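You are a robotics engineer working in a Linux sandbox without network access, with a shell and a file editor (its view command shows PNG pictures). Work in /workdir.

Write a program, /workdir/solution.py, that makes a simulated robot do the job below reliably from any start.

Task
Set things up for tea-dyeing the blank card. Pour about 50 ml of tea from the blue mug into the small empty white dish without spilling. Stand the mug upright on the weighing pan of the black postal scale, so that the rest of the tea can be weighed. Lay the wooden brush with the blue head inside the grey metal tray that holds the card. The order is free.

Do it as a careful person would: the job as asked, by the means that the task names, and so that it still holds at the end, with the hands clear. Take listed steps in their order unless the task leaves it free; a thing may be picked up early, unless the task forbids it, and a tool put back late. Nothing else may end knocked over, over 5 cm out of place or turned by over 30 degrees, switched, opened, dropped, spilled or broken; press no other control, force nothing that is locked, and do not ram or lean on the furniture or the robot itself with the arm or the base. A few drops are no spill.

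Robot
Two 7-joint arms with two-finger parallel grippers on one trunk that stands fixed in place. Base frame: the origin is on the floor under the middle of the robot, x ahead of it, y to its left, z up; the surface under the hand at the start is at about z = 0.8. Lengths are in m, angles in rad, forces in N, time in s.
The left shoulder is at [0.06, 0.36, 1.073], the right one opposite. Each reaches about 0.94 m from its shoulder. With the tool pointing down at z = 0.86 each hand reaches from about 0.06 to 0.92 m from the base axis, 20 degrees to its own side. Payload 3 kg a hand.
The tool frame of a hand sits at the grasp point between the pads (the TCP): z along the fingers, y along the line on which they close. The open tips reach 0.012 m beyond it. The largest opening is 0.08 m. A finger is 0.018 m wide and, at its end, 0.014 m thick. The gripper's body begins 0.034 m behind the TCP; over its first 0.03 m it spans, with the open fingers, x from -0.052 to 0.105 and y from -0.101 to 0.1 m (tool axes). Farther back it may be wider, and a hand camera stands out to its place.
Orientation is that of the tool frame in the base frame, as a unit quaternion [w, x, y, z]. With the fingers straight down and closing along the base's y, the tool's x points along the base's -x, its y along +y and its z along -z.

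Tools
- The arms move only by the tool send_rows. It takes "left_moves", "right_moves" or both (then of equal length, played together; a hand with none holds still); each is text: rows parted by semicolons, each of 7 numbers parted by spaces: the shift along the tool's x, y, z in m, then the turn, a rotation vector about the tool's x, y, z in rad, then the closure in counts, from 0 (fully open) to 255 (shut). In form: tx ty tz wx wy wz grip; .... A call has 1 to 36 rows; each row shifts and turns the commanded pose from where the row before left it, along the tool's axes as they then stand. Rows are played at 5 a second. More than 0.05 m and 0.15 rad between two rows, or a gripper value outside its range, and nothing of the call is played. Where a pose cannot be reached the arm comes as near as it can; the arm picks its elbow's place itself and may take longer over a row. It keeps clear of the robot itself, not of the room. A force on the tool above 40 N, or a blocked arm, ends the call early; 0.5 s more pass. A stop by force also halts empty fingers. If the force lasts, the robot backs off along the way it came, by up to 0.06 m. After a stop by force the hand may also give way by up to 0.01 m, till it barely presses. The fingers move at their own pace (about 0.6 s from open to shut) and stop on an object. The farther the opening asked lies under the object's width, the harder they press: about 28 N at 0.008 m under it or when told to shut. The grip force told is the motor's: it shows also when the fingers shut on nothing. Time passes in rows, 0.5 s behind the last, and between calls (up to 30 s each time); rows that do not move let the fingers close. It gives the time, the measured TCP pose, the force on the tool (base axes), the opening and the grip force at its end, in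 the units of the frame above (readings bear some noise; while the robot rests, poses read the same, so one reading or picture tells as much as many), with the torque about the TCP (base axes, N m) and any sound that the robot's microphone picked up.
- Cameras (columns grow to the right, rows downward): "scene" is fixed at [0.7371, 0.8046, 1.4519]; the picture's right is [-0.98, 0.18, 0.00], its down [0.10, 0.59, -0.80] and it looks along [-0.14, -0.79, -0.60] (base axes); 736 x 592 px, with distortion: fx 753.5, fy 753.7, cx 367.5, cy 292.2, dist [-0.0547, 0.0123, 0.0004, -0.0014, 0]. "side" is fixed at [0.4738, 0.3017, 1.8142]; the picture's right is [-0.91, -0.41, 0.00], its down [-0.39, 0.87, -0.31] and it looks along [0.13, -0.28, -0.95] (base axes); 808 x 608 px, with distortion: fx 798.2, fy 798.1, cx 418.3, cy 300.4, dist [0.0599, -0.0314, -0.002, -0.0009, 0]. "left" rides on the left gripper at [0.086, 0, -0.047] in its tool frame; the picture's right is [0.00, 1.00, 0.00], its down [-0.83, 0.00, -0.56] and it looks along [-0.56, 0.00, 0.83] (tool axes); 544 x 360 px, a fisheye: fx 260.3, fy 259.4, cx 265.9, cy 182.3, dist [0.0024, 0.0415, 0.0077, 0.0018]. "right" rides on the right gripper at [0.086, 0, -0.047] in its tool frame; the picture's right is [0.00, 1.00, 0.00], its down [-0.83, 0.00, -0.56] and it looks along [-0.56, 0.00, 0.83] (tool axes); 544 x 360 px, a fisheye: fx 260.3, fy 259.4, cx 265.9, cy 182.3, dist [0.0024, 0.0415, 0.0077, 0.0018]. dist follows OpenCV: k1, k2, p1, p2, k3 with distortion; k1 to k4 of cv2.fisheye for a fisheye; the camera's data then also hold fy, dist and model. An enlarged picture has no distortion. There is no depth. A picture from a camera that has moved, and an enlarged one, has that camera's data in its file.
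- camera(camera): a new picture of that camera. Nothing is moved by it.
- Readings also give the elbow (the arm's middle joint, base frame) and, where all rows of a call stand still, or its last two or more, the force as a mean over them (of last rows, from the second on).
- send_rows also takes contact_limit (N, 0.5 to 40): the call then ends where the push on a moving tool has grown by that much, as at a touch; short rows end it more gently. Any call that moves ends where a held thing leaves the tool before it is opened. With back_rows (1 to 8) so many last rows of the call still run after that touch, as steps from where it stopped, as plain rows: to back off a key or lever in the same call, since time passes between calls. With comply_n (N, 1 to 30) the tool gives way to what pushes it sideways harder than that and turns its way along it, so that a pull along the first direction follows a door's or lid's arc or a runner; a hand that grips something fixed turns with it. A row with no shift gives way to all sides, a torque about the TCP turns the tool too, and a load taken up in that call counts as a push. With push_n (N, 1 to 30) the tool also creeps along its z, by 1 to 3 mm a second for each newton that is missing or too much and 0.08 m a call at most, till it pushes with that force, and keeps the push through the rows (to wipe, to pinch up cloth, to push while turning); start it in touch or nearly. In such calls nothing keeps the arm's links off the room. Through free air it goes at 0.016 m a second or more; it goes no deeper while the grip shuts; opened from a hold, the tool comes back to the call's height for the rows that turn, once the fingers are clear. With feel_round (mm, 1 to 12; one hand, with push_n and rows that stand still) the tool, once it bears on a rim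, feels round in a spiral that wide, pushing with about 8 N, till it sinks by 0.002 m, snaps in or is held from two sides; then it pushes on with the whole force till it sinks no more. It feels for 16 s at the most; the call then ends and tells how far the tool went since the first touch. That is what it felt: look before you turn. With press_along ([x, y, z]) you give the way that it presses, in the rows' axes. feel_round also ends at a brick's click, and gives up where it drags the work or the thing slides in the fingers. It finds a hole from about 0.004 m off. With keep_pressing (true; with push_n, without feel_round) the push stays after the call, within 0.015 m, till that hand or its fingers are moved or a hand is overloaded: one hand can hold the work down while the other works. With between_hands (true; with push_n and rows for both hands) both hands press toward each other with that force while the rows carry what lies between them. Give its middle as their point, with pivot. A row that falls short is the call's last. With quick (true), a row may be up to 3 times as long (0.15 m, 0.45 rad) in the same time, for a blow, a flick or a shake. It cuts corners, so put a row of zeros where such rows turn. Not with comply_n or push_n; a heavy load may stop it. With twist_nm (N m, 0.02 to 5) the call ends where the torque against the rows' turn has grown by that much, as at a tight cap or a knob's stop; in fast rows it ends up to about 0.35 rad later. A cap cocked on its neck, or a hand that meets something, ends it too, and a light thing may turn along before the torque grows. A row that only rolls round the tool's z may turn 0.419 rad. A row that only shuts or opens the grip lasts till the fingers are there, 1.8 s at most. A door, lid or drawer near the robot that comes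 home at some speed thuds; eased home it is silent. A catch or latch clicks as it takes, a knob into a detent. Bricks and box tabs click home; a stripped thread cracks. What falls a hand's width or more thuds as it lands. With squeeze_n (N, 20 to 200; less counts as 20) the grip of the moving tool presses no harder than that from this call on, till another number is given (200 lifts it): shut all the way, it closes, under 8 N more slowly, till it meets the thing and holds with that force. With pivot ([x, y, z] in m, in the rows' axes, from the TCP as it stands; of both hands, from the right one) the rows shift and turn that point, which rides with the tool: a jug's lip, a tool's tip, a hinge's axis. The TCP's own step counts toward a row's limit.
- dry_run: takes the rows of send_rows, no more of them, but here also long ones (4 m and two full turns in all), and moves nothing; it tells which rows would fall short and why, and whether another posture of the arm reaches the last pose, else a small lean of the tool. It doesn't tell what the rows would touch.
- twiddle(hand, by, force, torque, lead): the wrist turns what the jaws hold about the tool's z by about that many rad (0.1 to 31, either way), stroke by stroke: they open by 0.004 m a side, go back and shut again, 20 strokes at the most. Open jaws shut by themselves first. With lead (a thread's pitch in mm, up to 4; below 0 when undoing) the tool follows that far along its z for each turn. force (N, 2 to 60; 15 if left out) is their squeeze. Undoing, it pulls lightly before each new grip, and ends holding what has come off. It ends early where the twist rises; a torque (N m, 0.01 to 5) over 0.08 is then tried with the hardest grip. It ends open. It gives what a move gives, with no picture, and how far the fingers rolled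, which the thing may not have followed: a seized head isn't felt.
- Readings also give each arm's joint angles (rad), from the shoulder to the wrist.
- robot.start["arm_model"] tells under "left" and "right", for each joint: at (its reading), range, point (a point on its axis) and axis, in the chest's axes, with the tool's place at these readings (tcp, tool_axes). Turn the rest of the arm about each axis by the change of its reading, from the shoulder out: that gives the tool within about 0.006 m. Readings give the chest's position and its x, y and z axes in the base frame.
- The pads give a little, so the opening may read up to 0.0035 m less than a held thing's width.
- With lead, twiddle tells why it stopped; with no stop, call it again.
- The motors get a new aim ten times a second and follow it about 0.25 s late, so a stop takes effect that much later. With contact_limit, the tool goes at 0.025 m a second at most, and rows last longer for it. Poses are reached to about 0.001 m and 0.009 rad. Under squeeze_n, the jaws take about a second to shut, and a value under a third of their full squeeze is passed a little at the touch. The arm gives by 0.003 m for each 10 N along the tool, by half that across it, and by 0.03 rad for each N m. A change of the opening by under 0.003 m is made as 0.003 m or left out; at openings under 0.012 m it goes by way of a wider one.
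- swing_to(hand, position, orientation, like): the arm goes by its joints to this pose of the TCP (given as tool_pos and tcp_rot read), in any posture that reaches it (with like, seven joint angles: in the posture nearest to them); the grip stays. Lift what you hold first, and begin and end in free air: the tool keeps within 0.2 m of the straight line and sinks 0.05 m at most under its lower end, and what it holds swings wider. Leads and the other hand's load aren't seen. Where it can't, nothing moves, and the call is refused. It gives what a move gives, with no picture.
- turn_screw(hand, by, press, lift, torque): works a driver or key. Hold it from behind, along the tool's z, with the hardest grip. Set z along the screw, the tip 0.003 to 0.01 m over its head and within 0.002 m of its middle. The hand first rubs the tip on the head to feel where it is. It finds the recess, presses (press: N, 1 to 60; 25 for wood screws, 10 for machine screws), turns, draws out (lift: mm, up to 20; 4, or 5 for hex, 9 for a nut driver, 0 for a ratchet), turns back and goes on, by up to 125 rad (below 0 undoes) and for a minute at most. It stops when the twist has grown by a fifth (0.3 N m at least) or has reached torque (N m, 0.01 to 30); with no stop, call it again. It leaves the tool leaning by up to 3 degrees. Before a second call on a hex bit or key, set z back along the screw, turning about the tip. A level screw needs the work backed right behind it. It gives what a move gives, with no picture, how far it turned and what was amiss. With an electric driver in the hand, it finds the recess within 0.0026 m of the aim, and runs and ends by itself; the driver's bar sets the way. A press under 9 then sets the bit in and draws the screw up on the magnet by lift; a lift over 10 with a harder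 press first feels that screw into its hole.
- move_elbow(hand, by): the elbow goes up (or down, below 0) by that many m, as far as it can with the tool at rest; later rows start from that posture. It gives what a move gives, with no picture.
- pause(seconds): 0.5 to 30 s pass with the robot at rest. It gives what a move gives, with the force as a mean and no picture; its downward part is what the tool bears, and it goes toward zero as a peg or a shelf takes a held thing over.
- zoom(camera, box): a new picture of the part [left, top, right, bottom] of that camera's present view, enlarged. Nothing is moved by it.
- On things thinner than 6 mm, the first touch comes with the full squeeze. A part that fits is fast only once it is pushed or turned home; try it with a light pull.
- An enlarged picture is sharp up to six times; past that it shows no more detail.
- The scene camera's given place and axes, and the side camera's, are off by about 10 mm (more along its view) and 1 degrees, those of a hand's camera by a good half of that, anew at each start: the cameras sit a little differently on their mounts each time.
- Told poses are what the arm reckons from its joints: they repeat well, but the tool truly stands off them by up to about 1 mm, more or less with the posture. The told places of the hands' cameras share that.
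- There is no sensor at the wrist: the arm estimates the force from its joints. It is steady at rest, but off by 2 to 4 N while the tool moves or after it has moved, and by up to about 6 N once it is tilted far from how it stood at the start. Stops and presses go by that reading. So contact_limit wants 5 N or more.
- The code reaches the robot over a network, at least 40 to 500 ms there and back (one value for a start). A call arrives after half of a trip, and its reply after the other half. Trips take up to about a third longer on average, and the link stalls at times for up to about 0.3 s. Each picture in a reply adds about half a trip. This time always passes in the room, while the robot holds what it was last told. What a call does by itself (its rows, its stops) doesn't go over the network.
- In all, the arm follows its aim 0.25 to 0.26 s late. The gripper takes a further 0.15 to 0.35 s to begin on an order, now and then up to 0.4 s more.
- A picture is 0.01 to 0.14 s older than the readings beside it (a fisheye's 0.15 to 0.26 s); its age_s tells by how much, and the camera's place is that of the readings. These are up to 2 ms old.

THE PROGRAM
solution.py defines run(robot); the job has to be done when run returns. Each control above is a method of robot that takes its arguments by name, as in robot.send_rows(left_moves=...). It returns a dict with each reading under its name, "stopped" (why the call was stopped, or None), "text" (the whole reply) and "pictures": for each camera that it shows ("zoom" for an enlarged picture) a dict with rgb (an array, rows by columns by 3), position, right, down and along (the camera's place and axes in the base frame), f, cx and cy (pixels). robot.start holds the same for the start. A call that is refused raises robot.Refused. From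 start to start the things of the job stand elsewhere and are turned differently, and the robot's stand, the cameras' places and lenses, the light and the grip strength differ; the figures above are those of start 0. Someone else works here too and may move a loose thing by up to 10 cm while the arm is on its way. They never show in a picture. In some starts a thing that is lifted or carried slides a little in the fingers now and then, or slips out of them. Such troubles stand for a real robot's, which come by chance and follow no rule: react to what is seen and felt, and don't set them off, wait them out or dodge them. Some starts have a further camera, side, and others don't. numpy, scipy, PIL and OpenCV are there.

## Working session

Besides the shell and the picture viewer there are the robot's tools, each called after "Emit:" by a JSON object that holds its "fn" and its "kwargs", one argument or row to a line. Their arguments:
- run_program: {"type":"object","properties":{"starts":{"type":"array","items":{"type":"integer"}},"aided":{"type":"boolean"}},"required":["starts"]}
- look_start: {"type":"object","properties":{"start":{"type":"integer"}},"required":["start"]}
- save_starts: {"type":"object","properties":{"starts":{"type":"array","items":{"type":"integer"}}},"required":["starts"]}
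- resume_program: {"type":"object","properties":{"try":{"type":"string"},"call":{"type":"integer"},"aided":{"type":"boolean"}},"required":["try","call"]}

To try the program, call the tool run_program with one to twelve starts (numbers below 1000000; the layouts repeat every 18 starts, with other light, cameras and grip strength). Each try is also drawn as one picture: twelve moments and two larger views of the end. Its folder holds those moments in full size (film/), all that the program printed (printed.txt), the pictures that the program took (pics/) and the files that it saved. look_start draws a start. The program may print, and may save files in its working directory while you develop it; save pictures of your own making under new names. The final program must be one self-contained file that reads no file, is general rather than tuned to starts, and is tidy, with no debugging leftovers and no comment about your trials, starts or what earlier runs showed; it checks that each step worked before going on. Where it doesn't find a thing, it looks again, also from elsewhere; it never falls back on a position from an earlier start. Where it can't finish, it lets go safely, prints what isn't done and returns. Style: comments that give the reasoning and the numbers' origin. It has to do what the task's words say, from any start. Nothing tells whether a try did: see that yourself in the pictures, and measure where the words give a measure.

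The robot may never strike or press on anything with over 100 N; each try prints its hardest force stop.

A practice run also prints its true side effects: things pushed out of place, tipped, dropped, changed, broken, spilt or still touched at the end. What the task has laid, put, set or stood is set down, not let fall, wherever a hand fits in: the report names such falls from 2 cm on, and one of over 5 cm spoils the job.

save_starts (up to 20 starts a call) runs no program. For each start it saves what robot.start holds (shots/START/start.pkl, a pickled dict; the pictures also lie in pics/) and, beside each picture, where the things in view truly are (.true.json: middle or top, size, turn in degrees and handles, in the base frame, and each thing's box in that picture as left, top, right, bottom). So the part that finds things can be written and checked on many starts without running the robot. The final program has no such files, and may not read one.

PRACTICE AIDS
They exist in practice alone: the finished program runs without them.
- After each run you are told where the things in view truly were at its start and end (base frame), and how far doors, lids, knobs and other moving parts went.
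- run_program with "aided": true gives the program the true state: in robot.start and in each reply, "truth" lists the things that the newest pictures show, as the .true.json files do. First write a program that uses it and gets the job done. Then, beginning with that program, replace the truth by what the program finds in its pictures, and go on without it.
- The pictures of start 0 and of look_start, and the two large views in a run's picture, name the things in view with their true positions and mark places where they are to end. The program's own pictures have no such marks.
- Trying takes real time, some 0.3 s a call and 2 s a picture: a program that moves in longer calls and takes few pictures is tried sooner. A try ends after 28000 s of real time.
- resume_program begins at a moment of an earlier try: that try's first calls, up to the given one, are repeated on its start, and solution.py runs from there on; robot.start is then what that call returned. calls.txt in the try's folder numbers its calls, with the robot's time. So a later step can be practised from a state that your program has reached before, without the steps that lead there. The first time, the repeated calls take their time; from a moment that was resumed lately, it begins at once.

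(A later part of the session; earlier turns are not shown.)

View /workdir/dev/m.png

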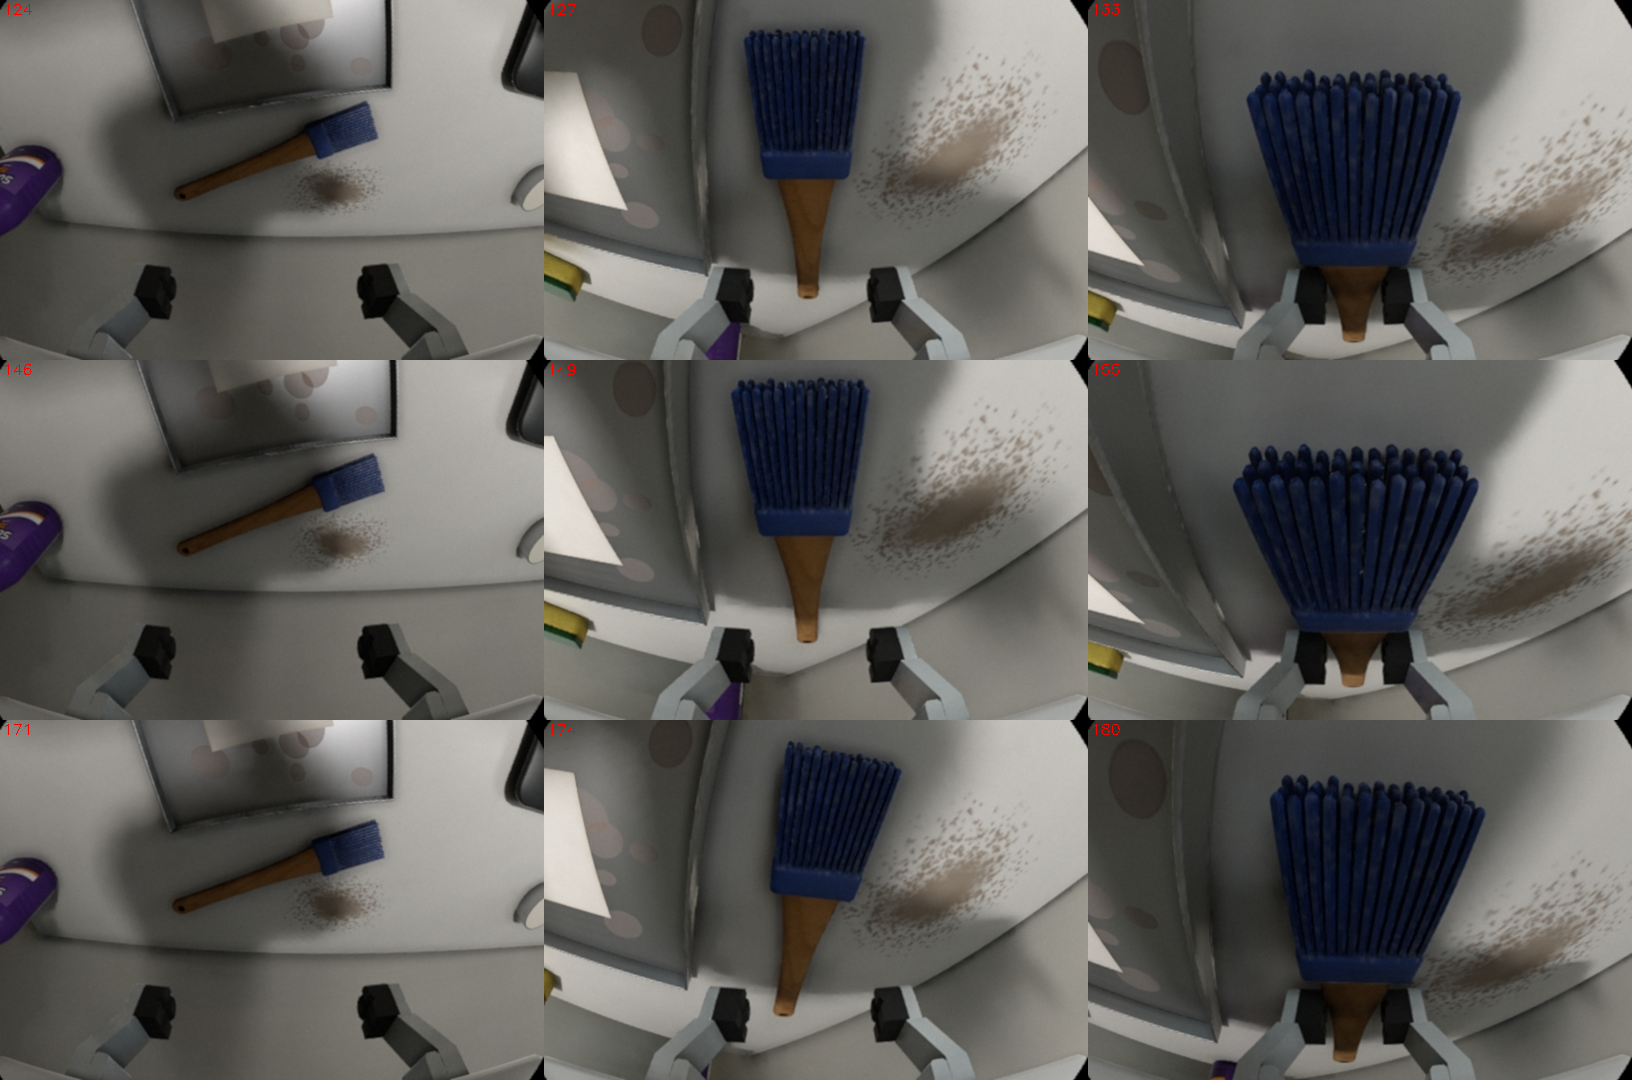

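Emit:
{"fn": "run_program", "kwargs": {
  "starts": [18000,18001,18002,18003,18004,18005,18006,18007,18008]
}}

```text
start 18000: the program ran to its end; ended at 226 s after 152 calls; force stops 0; side effects: none; picture: runs/071_start18000/film.png
truly, at the start (base frame, m): mug middle [0.818, 0.122, 0.847], turned 172.0 degrees; dye dish middle [0.579, 0.077, 0.815], turned 157.0 degrees; postal scale pan top [0.676, 0.27, 0.818], turned -90.0 degrees; paste brush middle [0.86, -0.074, 0.806], turned 66.0 degrees; dyeing tray top [0.63, -0.087, 0.802], turned 3.0 degrees; postal scale tare button middle [0.572, 0.215, 0.819], slid to -0.0 (shut 0.0, open 0.002); postal scale middle [0.658, 0.27, 0.809], turned -90.0 degrees; spray bottle trigger middle [0.878, -0.269, 0.98], turned to -0.0 degrees (shut 0.0, open 20.0); sponge middle [0.59, -0.3, 0.816]; wax pellet middle [0.629, 0.451, 0.805], turned -39.0 degrees; wax pellet middle [0.632, 0.473, 0.805], turned -56.0 degrees; wax pellet middle [0.649, 0.474, 0.805], turned 12.0 degrees; wax pellet middle [0.671, 0.472, 0.805], turned 80.0 degrees; wax pellet tray middle [0.65, 0.48, 0.806], turned -90.0 degrees; wax pellet middle [0.633, 0.492, 0.805], turned -73.0 degrees; wax pellet middle [0.647, 0.489, 0.805], turned -5.0 degrees
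truly, at the end (base frame, m): mug middle [0.659, 0.27, 0.865], turned 174.0 degrees; dye dish middle [0.579, 0.077, 0.815], turned 157.0 degrees; postal scale pan top [0.676, 0.27, 0.818], turned -90.0 degrees; paste brush middle [0.633, -0.09, 0.808], turned -23.0 degrees; dyeing tray top [0.63, -0.087, 0.802], turned 3.0 degrees; bee seal die middle [0.55, 0.56, 0.844], turned -90.0 degrees; sponge middle [0.59, -0.3, 0.816]; wax pellet tray middle [0.65, 0.48, 0.806], turned -90.0 degrees; stone tile middle [0.56, 0.67, 0.804], turned -90.0 degrees; postal scale tare button middle [0.572, 0.215, 0.819], slid to -0.0 (shut 0.0, open 0.002)
truly, parts that move: postal scale tare button slides from 0 (shut) to 2 (open) mm: -0 at the start, -0 to -0 on the way, -0 at the end; spray bottle trigger turns from 0 (shut) to 20 (open) degrees: -0 at the start, -0 to -0 on the way, -0 at the end; right supply cupboard door turns from 0 (shut) to 108 (open) degrees: 0 at the start, 0 to 0 on the way, 0 at the end; wax warmer switch turns from 8 (shut) to -8 (open) degrees: 8 at the start, 8 to 8 on the way, 8 at the end

start 18001: the program ran to its end; ended at 199 s after 132 calls; force stops 0; side effects: none; picture: runs/071_start18001/film.png
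truly, at the start (base frame, m): mug middle [0.811, 0.073, 0.847], turned 141.0 degrees; dye dish middle [0.547, 0.121, 0.815], turned -163.0 degrees; postal scale pan top [0.578, 0.276, 0.818], turned -90.0 degrees; paste brush middle [0.77, -0.126, 0.806], turned -97.0 degrees; dyeing tray top [0.569, -0.109, 0.802], turned -97.0 degrees; postal scale tare button middle [0.474, 0.221, 0.819], slid to -0.0 (shut 0.0, open 0.002); postal scale middle [0.56, 0.276, 0.809], turned -90.0 degrees; spray bottle trigger middle [0.78, -0.264, 0.98], turned to -0.0 degrees (shut 0.0, open 20.0); wax pellet middle [0.579, 0.401, 0.805], turned -39.0 degrees; wax pellet middle [0.601, 0.404, 0.805], turned 29.0 degrees; dyeing tray middle [0.569, -0.109, 0.807], turned -97.0 degrees; blank dyeing card middle [0.569, -0.109, 0.802], turned -94.0 degrees; wax pellet middle [0.581, 0.423, 0.805], turned -56.0 degrees; wax pellet middle [0.619, 0.406, 0.805], turned 97.0 degrees; wax pellet middle [0.599, 0.424, 0.805], turned 12.0 degrees; wax pellet middle [0.621, 0.422, 0.805], turned 80.0 degrees
truly, at the end (base frame, m): mug middle [0.56, 0.284, 0.865], turned 144.0 degrees; dye dish middle [0.547, 0.121, 0.815], turned -163.0 degrees; postal scale pan top [0.578, 0.276, 0.818], turned -90.0 degrees; paste brush middle [0.569, -0.105, 0.808], turned 58.0 degrees; dyeing tray top [0.569, -0.109, 0.802], turned -97.0 degrees; bee seal die middle [0.5, 0.51, 0.844], turned -90.0 degrees; sponge middle [0.54, -0.35, 0.816]; wax pellet middle [0.581, 0.423, 0.805], turned -56.0 degrees; wax pellet middle [0.583, 0.442, 0.805], turned -73.0 degrees; wax pellet middle [0.584, 0.457, 0.805], turned -90.0 degrees; wax pellet middle [0.579, 0.401, 0.805], turned -39.0 degrees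; stone tile middle [0.51, 0.62, 0.804], turned -90.0 degrees; wax pellet middle [0.597, 0.454, 0.805], turned -22.0 degrees; wax pellet middle [0.597, 0.439, 0.805], turned -5.0 degrees; wax pellet middle [0.599, 0.424, 0.805], turned 12.0 degrees; wax pellet tray middle [0.6, 0.43, 0.806], turned -90.0 degrees
truly, parts that move: postal scale tare button slides from 0 (shut) to 2 (open) mm: -0 at the start, -0 to -0 on the way, -0 at the end; spray bottle trigger turns from 0 (shut) to 20 (open) degrees: -0 at the start, -0 to -0 on the way, -0 at the end; right supply cupboard door turns from 0 (shut) to 108 (open) degrees: 0 at the start, 0 to 0 on the way, 0 at the end

start 18002: the program ran to its end; ended at 189 s after 125 calls; force stops 0; side effects: none; picture: runs/071_start18002/film.png
truly, at the start (base frame, m): mug middle [0.824, 0.059, 0.847], turned -66.0 degrees; dye dish middle [0.629, 0.007, 0.815], turned 94.0 degrees; postal scale pan top [0.615, 0.17, 0.818], turned -90.0 degrees; paste brush middle [0.801, -0.206, 0.806], turned -74.0 degrees; dyeing tray top [0.545, -0.185, 0.802], turned 83.0 degrees; spray bottle trigger middle [0.817, -0.369, 0.98], turned to -0.0 degrees (shut 0.0, open 20.0); postal scale middle [0.597, 0.17, 0.809], turned -90.0 degrees; wax pellet middle [0.579, 0.351, 0.805], turned -39.0 degrees; dyeing tray middle [0.545, -0.185, 0.807], turned 83.0 degrees; blank dyeing card middle [0.545, -0.185, 0.802], turned 86.0 degrees; wax pellet middle [0.601, 0.354, 0.805], turned 29.0 degrees; postal scale tare button middle [0.511, 0.115, 0.819], slid to -0.0 (shut 0.0, open 0.002); wax pellet middle [0.581, 0.373, 0.805], turned -56.0 degrees; wax pellet middle [0.619, 0.356, 0.805], turned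 97.0 degrees; bee seal die middle [0.5, 0.46, 0.844], turned -90.0 degrees; wax pellet middle [0.599, 0.374, 0.805], turned 12.0 degrees
truly, at the end (base frame, m): mug middle [0.623, 0.154, 0.865], turned -61.0 degrees; dye dish middle [0.629, 0.007, 0.815], turned 94.0 degrees; postal scale pan top [0.615, 0.17, 0.818], turned -90.0 degrees; paste brush middle [0.553, -0.173, 0.808], turned 58.0 degrees; dyeing tray top [0.545, -0.185, 0.802], turned 83.0 degrees; bee seal die middle [0.5, 0.46, 0.844], turned -90.0 degrees; sponge middle [0.54, -0.4, 0.816]; stone tile middle [0.51, 0.57, 0.804], turned -90.0 degrees; dyeing tray middle [0.545, -0.185, 0.807], turned 83.0 degrees; blank dyeing card middle [0.545, -0.185, 0.802], turned 86.0 degrees; wax pellet middle [0.584, 0.407, 0.805], turned -90.0 degrees; wax pellet middle [0.583, 0.392, 0.805], turned -73.0 degrees; wax pellet middle [0.581, 0.373, 0.805], turned -56.0 degrees; wax pellet middle [0.597, 0.404, 0.805], turned -22.0 degrees; wax pellet middle [0.579, 0.351, 0.805], turned -39.0 degrees; wax pellet middle [0.597, 0.389, 0.805], turned -5.0 degrees
truly, parts that move: spray bottle trigger turns from 0 (shut) to 20 (open) degrees: -0 at the start, -0 to -0 on the way, -0 at the end; postal scale tare button slides from 0 (shut) to 2 (open) mm: -0 at the start, -0 to -0 on the way, -0 at the end; right supply cupboard door turns from 0 (shut) to 108 (open) degrees: 0 at the start, 0 to 0 on the way, 0 at the end

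start 18003: the program ran to its end; ended at 184 s after 128 calls; force stops 0; side effects: none; picture: runs/071_start18003/film.png
truly, at the start (base frame, m): mug middle [0.801, 0.057, 0.847], turned -19.0 degrees; dye dish middle [0.58, 0.134, 0.815], turned -90.0 degrees; postal scale pan top [0.628, 0.274, 0.818], turned -90.0 degrees; paste brush middle [0.833, -0.129, 0.806], turned 156.0 degrees; dyeing tray top [0.61, -0.046, 0.802], turned -90.0 degrees; postal scale middle [0.61, 0.274, 0.809], turned -90.0 degrees; postal scale tare button middle [0.524, 0.219, 0.819], slid to -0.0 (shut 0.0, open 0.002); wax pellet middle [0.629, 0.401, 0.805], turned -39.0 degrees; wax pellet middle [0.651, 0.404, 0.805], turned 29.0 degrees; wax pellet middle [0.669, 0.406, 0.805], turned 97.0 degrees; wax pellet middle [0.631, 0.423, 0.805], turned -56.0 degrees; wax pellet middle [0.649, 0.424, 0.805], turned 12.0 degrees; wax pellet middle [0.671, 0.422, 0.805], turned 80.0 degrees; wax pellet tray middle [0.65, 0.43, 0.806], turned -90.0 degrees; wax pellet middle [0.647, 0.439, 0.805], turned -5.0 degrees; wax pellet middle [0.672, 0.436, 0.805], turned 63.0 degrees
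truly, at the end (base frame, m): mug middle [0.643, 0.264, 0.865], turned -28.0 degrees; dye dish middle [0.58, 0.134, 0.815], turned -90.0 degrees; postal scale pan top [0.628, 0.274, 0.818], turned -90.0 degrees; paste brush middle [0.606, -0.055, 0.808], turned -115.0 degrees; dyeing tray top [0.61, -0.046, 0.802], turned -90.0 degrees; bee seal die middle [0.55, 0.51, 0.844], turned -90.0 degrees; sponge middle [0.59, -0.35, 0.816]; stone tile middle [0.56, 0.62, 0.804], turned -90.0 degrees; wax pellet middle [0.634, 0.457, 0.805], turned -90.0 degrees; postal scale tare button middle [0.524, 0.219, 0.819], slid to -0.0 (shut 0.0, open 0.002); wax pellet middle [0.647, 0.454, 0.805], turned -22.0 degrees; wax pellet tray middle [0.65, 0.43, 0.806], turned -90.0 degrees; postal scale middle [0.61, 0.274, 0.809], turned -90.0 degrees; wax pellet middle [0.672, 0.455, 0.805], turned 46.0 degrees; wax pellet middle [0.669, 0.406, 0.805], turned 97.0 degrees; wax pellet middle [0.671, 0.422, 0.805], turned 80.0 degrees
truly, parts that move: postal scale tare button slides from 0 (shut) to 2 (open) mm: -0 at the start, -0 to -0 on the way, -0 at the end; spray bottle trigger turns from 0 (shut) to 20 (open) degrees: -0 at the start, -0 to -0 on the way, -0 at the end; right supply cupboard door turns from 0 (shut) to 108 (open) degrees: 0 at the start, 0 to 0 on the way, 0 at the end

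start 18004: the program ran to its end; ended at 161 s after 109 calls; force stops 0; side effects: none; picture: runs/071_start18004/film.png
truly, at the start (base frame, m): mug middle [0.81, -0.167, 0.847], turned 153.0 degrees; dye dish middle [0.53, 0.045, 0.815], turned -90.0 degrees; postal scale pan top [0.578, 0.185, 0.818], turned -90.0 degrees; paste brush middle [0.71, -0.215, 0.806], turned -90.0 degrees; dyeing tray top [0.56, -0.135, 0.802], turned -90.0 degrees; spray bottle trigger middle [0.78, -0.354, 0.98], turned to -0.0 degrees (shut 0.0, open 20.0); sponge middle [0.54, -0.35, 0.816]; postal scale tare button middle [0.474, 0.13, 0.819], slid to -0.0 (shut 0.0, open 0.002); postal scale middle [0.56, 0.185, 0.809], turned -90.0 degrees; spray bottle middle [0.78, -0.385, 0.912], turned -90.0 degrees; dyeing tray middle [0.56, -0.135, 0.807], turned -90.0 degrees; blank dyeing card middle [0.56, -0.135, 0.802], turned -87.0 degrees; wax pellet middle [0.579, 0.401, 0.805], turned -39.0 degrees; wax pellet middle [0.601, 0.404, 0.805], turned 29.0 degrees; wax pellet middle [0.619, 0.406, 0.805], turned 97.0 degrees; wax pellet middle [0.581, 0.423, 0.805], turned -56.0 degrees
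truly, at the end (base frame, m): mug middle [0.561, 0.177, 0.865], turned -152.0 degrees; dye dish middle [0.53, 0.045, 0.815], turned -90.0 degrees; postal scale pan top [0.578, 0.185, 0.818], turned -90.0 degrees; paste brush middle [0.561, -0.136, 0.808], turned -65.0 degrees; dyeing tray top [0.56, -0.135, 0.802], turned -90.0 degrees; bee seal die middle [0.5, 0.51, 0.844], turned -90.0 degrees; sponge middle [0.54, -0.35, 0.816]; wax pellet middle [0.583, 0.442, 0.805], turned -73.0 degrees; stone tile middle [0.51, 0.62, 0.804], turned -90.0 degrees; wax pellet tray middle [0.6, 0.43, 0.806], turned -90.0 degrees; dyeing tray middle [0.56, -0.135, 0.807], turned -90.0 degrees; blank dyeing card middle [0.56, -0.134, 0.802], turned -87.0 degrees; wax warmer switch middle [0.639, 0.56, 0.822], turned to 8.0 degrees (shut 8.0, open -8.0); spray bottle trigger middle [0.78, -0.354, 0.98], turned to -0.0 degrees (shut 0.0, open 20.0); postal scale middle [0.56, 0.185, 0.809], turned -90.0 degrees; melting spoon middle [0.7, 0.619, 0.852], turned -90.0 degrees
truly, parts that move: spray bottle trigger turns from 0 (shut) to 20 (open) degrees: -0 at the start, -0 to -0 on the way, -0 at the end; postal scale tare button slides from 0 (shut) to 2 (open) mm: -0 at the start, -0 to -0 on the way, -0 at the end; wax warmer switch turns from 8 (shut) to -8 (open) degrees: 8 at the start, 8 to 8 on the way, 8 at the end; left supply cupboard door turns from 0 (shut) to 108 (open) degrees: 0 at the start, 0 to 0 on the way, 0 at the end; right supply cupboard door turns from 0 (shut) to 108 (open) degrees: 0 at the start, 0 to 0 on the way, 0 at the end

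start 18005: the program ran to its end; ended at 264 s after 204 calls; force stops 0; side effects: none; picture: runs/071_start18005/film.png
truly, at the start (base frame, m): mug middle [0.732, 0.075, 0.847], turned 96.0 degrees; dye dish middle [0.48, 0.136, 0.815], turned -90.0 degrees; postal scale pan top [0.528, 0.276, 0.818], turned -90.0 degrees; paste brush middle [0.728, -0.109, 0.806], turned 9.0 degrees; dyeing tray top [0.51, -0.044, 0.802], turned -90.0 degrees; spray bottle trigger middle [0.73, -0.264, 0.98], turned to -0.0 degrees (shut 0.0, open 20.0); spray bottle middle [0.73, -0.295, 0.912], turned -90.0 degrees; wax pellet middle [0.569, 0.406, 0.805], turned 97.0 degrees; wax pellet middle [0.551, 0.404, 0.805], turned 29.0 degrees; postal scale middle [0.51, 0.276, 0.809], turned -90.0 degrees; wax pellet middle [0.529, 0.401, 0.805], turned -39.0 degrees; wax pellet middle [0.571, 0.422, 0.805], turned 80.0 degrees; wax pellet middle [0.549, 0.424, 0.805], turned 12.0 degrees; wax pellet middle [0.531, 0.423, 0.805], turned -56.0 degrees; wax pellet middle [0.572, 0.436, 0.805], turned 63.0 degrees; wax pellet tray middle [0.55, 0.43, 0.806], turned -90.0 degrees
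truly, at the end (base frame, m): mug middle [0.51, 0.284, 0.865], turned 144.0 degrees; dye dish middle [0.48, 0.136, 0.815], turned -90.0 degrees; postal scale pan top [0.528, 0.276, 0.818], turned -90.0 degrees; paste brush middle [0.5, -0.034, 0.808], turned -64.0 degrees; dyeing tray top [0.51, -0.044, 0.802], turned -90.0 degrees; bee seal die middle [0.45, 0.51, 0.844], turned -90.0 degrees; sponge middle [0.49, -0.35, 0.816]; wax pellet middle [0.533, 0.442, 0.805], turned -73.0 degrees; wax pellet middle [0.531, 0.423, 0.805], turned -56.0 degrees; wax pellet middle [0.534, 0.457, 0.805], turned -90.0 degrees; wax pellet middle [0.529, 0.401, 0.805], turned -39.0 degrees; wax pellet middle [0.547, 0.454, 0.805], turned -22.0 degrees; wax pellet middle [0.547, 0.439, 0.805], turned -5.0 degrees; wax pellet middle [0.549, 0.424, 0.805], turned 12.0 degrees; wax pellet tray middle [0.55, 0.43, 0.806], turned -90.0 degrees; wax pellet middle [0.551, 0.404, 0.805], turned 29.0 degrees
truly, parts that move: spray bottle trigger turns from 0 (shut) to 20 (open) degrees: -0 at the start, -0 to -0 on the way, -0 at the end; postal scale tare button slides from 0 (shut) to 2 (open) mm: -0 at the start, -0 to -0 on the way, -0 at the end; right supply cupboard door turns from 0 (shut) to 108 (open) degrees: 0 at the start, 0 to 0 on the way, 0 at the end

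start 18006: the program ran to its end; ended at 232 s after 155 calls; force stops 0; side effects: none; picture: runs/071_start18006/film.png
truly, at the start (base frame, m): mug middle [0.813, -0.008, 0.847], turned -162.0 degrees; dye dish middle [0.53, 0.018, 0.815], turned -90.0 degrees; postal scale pan top [0.578, 0.158, 0.818], turned -90.0 degrees; paste brush middle [0.764, -0.216, 0.806], turned -57.0 degrees; dyeing tray top [0.56, -0.162, 0.802], turned -90.0 degrees; postal scale middle [0.56, 0.158, 0.809], turned -90.0 degrees; paste tin middle [0.79, 0.238, 0.811], turned -90.0 degrees; postal scale tare button middle [0.474, 0.103, 0.819], slid to -0.0 (shut 0.0, open 0.002); wax pellet middle [0.601, 0.404, 0.805], turned 29.0 degrees; wax pellet middle [0.619, 0.406, 0.805], turned 97.0 degrees; wax pellet middle [0.579, 0.401, 0.805], turned -39.0 degrees; dyeing tray middle [0.56, -0.162, 0.807], turned -90.0 degrees; blank dyeing card middle [0.56, -0.162, 0.802], turned -87.0 degrees; wax pellet middle [0.621, 0.422, 0.805], turned 80.0 degrees; wax pellet middle [0.599, 0.424, 0.805], turned 12.0 degrees; wax pellet middle [0.581, 0.423, 0.805], turned -56.0 degrees
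truly, at the end (base frame, m): mug middle [0.563, 0.153, 0.865], turned -173.0 degrees; dye dish middle [0.53, 0.018, 0.815], turned -90.0 degrees; postal scale pan top [0.578, 0.158, 0.818], turned -90.0 degrees; paste brush middle [0.561, -0.168, 0.808], turned -64.0 degrees; dyeing tray top [0.56, -0.162, 0.802], turned -90.0 degrees; bee seal die middle [0.5, 0.51, 0.844], turned -90.0 degrees; sponge middle [0.54, -0.35, 0.816]; wax pellet middle [0.581, 0.423, 0.805], turned -56.0 degrees; wax pellet middle [0.583, 0.442, 0.805], turned -73.0 degrees; wax pellet middle [0.584, 0.457, 0.805], turned -90.0 degrees; wax pellet middle [0.579, 0.401, 0.805], turned -39.0 degrees; stone tile middle [0.51, 0.62, 0.804], turned -90.0 degrees; wax pellet middle [0.597, 0.454, 0.805], turned -22.0 degrees; wax pellet middle [0.597, 0.439, 0.805], turned -5.0 degrees; wax pellet middle [0.599, 0.424, 0.805], turned 12.0 degrees; wax pellet tray middle [0.6, 0.43, 0.806], turned -90.0 degrees
truly, parts that move: postal scale tare button slides from 0 (shut) to 2 (open) mm: -0 at the start, -0 to -0 on the way, -0 at the end; spray bottle trigger turns from 0 (shut) to 20 (open) degrees: -0 at the start, -0 to -0 on the way, -0 at the end; right supply cupboard door turns from 0 (shut) to 108 (open) degrees: 0 at the start, 0 to 0 on the way, 0 at the end

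start 18007: the program ran to its end; ended at 213 s after 141 calls; force stops 0; side effects: none; picture: runs/071_start18007/film.png
truly, at the start (base frame, m): mug middle [0.782, 0.077, 0.847], turned 79.0 degrees; dye dish middle [0.554, 0.13, 0.815], turned -90.0 degrees; postal scale pan top [0.602, 0.27, 0.818], turned -90.0 degrees; paste brush middle [0.788, -0.117, 0.806], turned 120.0 degrees; dyeing tray top [0.584, -0.05, 0.802], turned -90.0 degrees; spray bottle trigger middle [0.804, -0.269, 0.98], turned to -0.0 degrees (shut 0.0, open 20.0); postal scale middle [0.584, 0.27, 0.809], turned -90.0 degrees; dyeing tray middle [0.584, -0.05, 0.807], turned -90.0 degrees; blank dyeing card middle [0.584, -0.05, 0.802], turned -87.0 degrees; postal scale tare button middle [0.498, 0.215, 0.819], slid to -0.0 (shut 0.0, open 0.002); spray bottle middle [0.804, -0.3, 0.912], turned -90.0 degrees; sponge middle [0.54, -0.3, 0.816]; wax pellet middle [0.579, 0.451, 0.805], turned -39.0 degrees; wax pellet middle [0.601, 0.454, 0.805], turned 29.0 degrees; wax pellet middle [0.619, 0.456, 0.805], turned 97.0 degrees; wax pellet middle [0.581, 0.473, 0.805], turned -56.0 degrees
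truly, at the end (base frame, m): mug middle [0.587, 0.278, 0.865], turned 142.0 degrees; dye dish middle [0.554, 0.13, 0.815], turned -90.0 degrees; postal scale pan top [0.602, 0.27, 0.818], turned -90.0 degrees; paste brush middle [0.58, -0.057, 0.808], turned 115.0 degrees; dyeing tray top [0.584, -0.05, 0.802], turned -90.0 degrees; bee seal die middle [0.5, 0.56, 0.844], turned -90.0 degrees; sponge middle [0.54, -0.3, 0.816]; wax pellet middle [0.579, 0.451, 0.805], turned -39.0 degrees; wax pellet middle [0.581, 0.473, 0.805], turned -56.0 degrees; wax pellet middle [0.583, 0.492, 0.805], turned -73.0 degrees; wax pellet middle [0.584, 0.507, 0.805], turned -90.0 degrees; wax pellet middle [0.599, 0.474, 0.805], turned 12.0 degrees; wax pellet middle [0.597, 0.489, 0.805], turned -5.0 degrees; wax pellet middle [0.601, 0.454, 0.805], turned 29.0 degrees; wax pellet middle [0.597, 0.504, 0.805], turned -22.0 degrees; wax pellet tray middle [0.6, 0.48, 0.806], turned -90.0 degrees
truly, parts that move: spray bottle trigger turns from 0 (shut) to 20 (open) degrees: -0 at the start, -0 to -0 on the way, -0 at the end; postal scale tare button slides from 0 (shut) to 2 (open) mm: -0 at the start, -0 to -0 on the way, -0 at the end; right supply cupboard door turns from 0 (shut) to 108 (open) degrees: 0 at the start, 0 to 0 on the way, 0 at the end

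start 18008: the program ran to its end; ended at 181 s after 114 calls; force stops 0; side effects: none; picture: runs/071_start18008/film.png
truly, at the start (base frame, m): mug middle [0.756, 0.221, 0.847], turned -22.0 degrees; dye dish middle [0.53, 0.129, 0.815], turned -90.0 degrees; postal scale pan top [0.578, 0.269, 0.818], turned -90.0 degrees; paste brush middle [0.6, -0.255, 0.806], turned 178.0 degrees; dyeing tray top [0.679, -0.058, 0.802], turned 2.0 degrees; spray bottle trigger middle [0.78, -0.27, 0.98], turned to -0.0 degrees (shut 0.0, open 20.0); postal scale middle [0.56, 0.269, 0.809], turned -90.0 degrees; wax pellet middle [0.579, 0.401, 0.805], turned -39.0 degrees; wax pellet middle [0.601, 0.404, 0.805], turned 29.0 degrees; wax pellet middle [0.581, 0.423, 0.805], turned -56.0 degrees; wax pellet middle [0.619, 0.406, 0.805], turned 97.0 degrees; wax pellet middle [0.599, 0.424, 0.805], turned 12.0 degrees; wax pellet middle [0.621, 0.422, 0.805], turned 80.0 degrees; wax pellet tray middle [0.6, 0.43, 0.806], turned -90.0 degrees; wax pellet middle [0.583, 0.442, 0.805], turned -73.0 degrees; bee seal die middle [0.5, 0.51, 0.844], turned -90.0 degrees
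truly, at the end (base frame, m): mug middle [0.591, 0.253, 0.865], turned -36.0 degrees; dye dish middle [0.53, 0.129, 0.815], turned -90.0 degrees; postal scale pan top [0.578, 0.269, 0.818], turned -90.0 degrees; paste brush middle [0.675, -0.057, 0.808], turned 157.0 degrees; dyeing tray top [0.679, -0.058, 0.802], turned 2.0 degrees; bee seal die middle [0.5, 0.51, 0.844], turned -90.0 degrees; sponge middle [0.54, -0.35, 0.816]; wax pellet middle [0.581, 0.423, 0.805], turned -56.0 degrees; wax pellet middle [0.583, 0.442, 0.805], turned -73.0 degrees; wax pellet middle [0.584, 0.457, 0.805], turned -90.0 degrees; wax pellet middle [0.579, 0.401, 0.805], turned -39.0 degrees; stone tile middle [0.51, 0.62, 0.804], turned -90.0 degrees; wax pellet middle [0.597, 0.454, 0.805], turned -22.0 degrees; wax pellet middle [0.597, 0.439, 0.805], turned -5.0 degrees; wax pellet middle [0.599, 0.424, 0.805], turned 12.0 degrees; wax pellet tray middle [0.6, 0.43, 0.806], turned -90.0 degrees
truly, parts that move: spray bottle trigger turns from 0 (shut) to 20 (open) degrees: -0 at the start, -0 to -0 on the way, -0 at the end; postal scale tare button slides from 0 (shut) to 2 (open) mm: -0 at the start, -0 to -0 on the way, -0 at the end; right supply cupboard door turns from 0 (shut) to 108 (open) degrees: 0 at the start, 0 to 0 on the way, 0 at the end
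```

```bash
cd /workdir; cat runs/071*/printed.txt; python3 dev/fin.py 71
```

```text
(no output)
```

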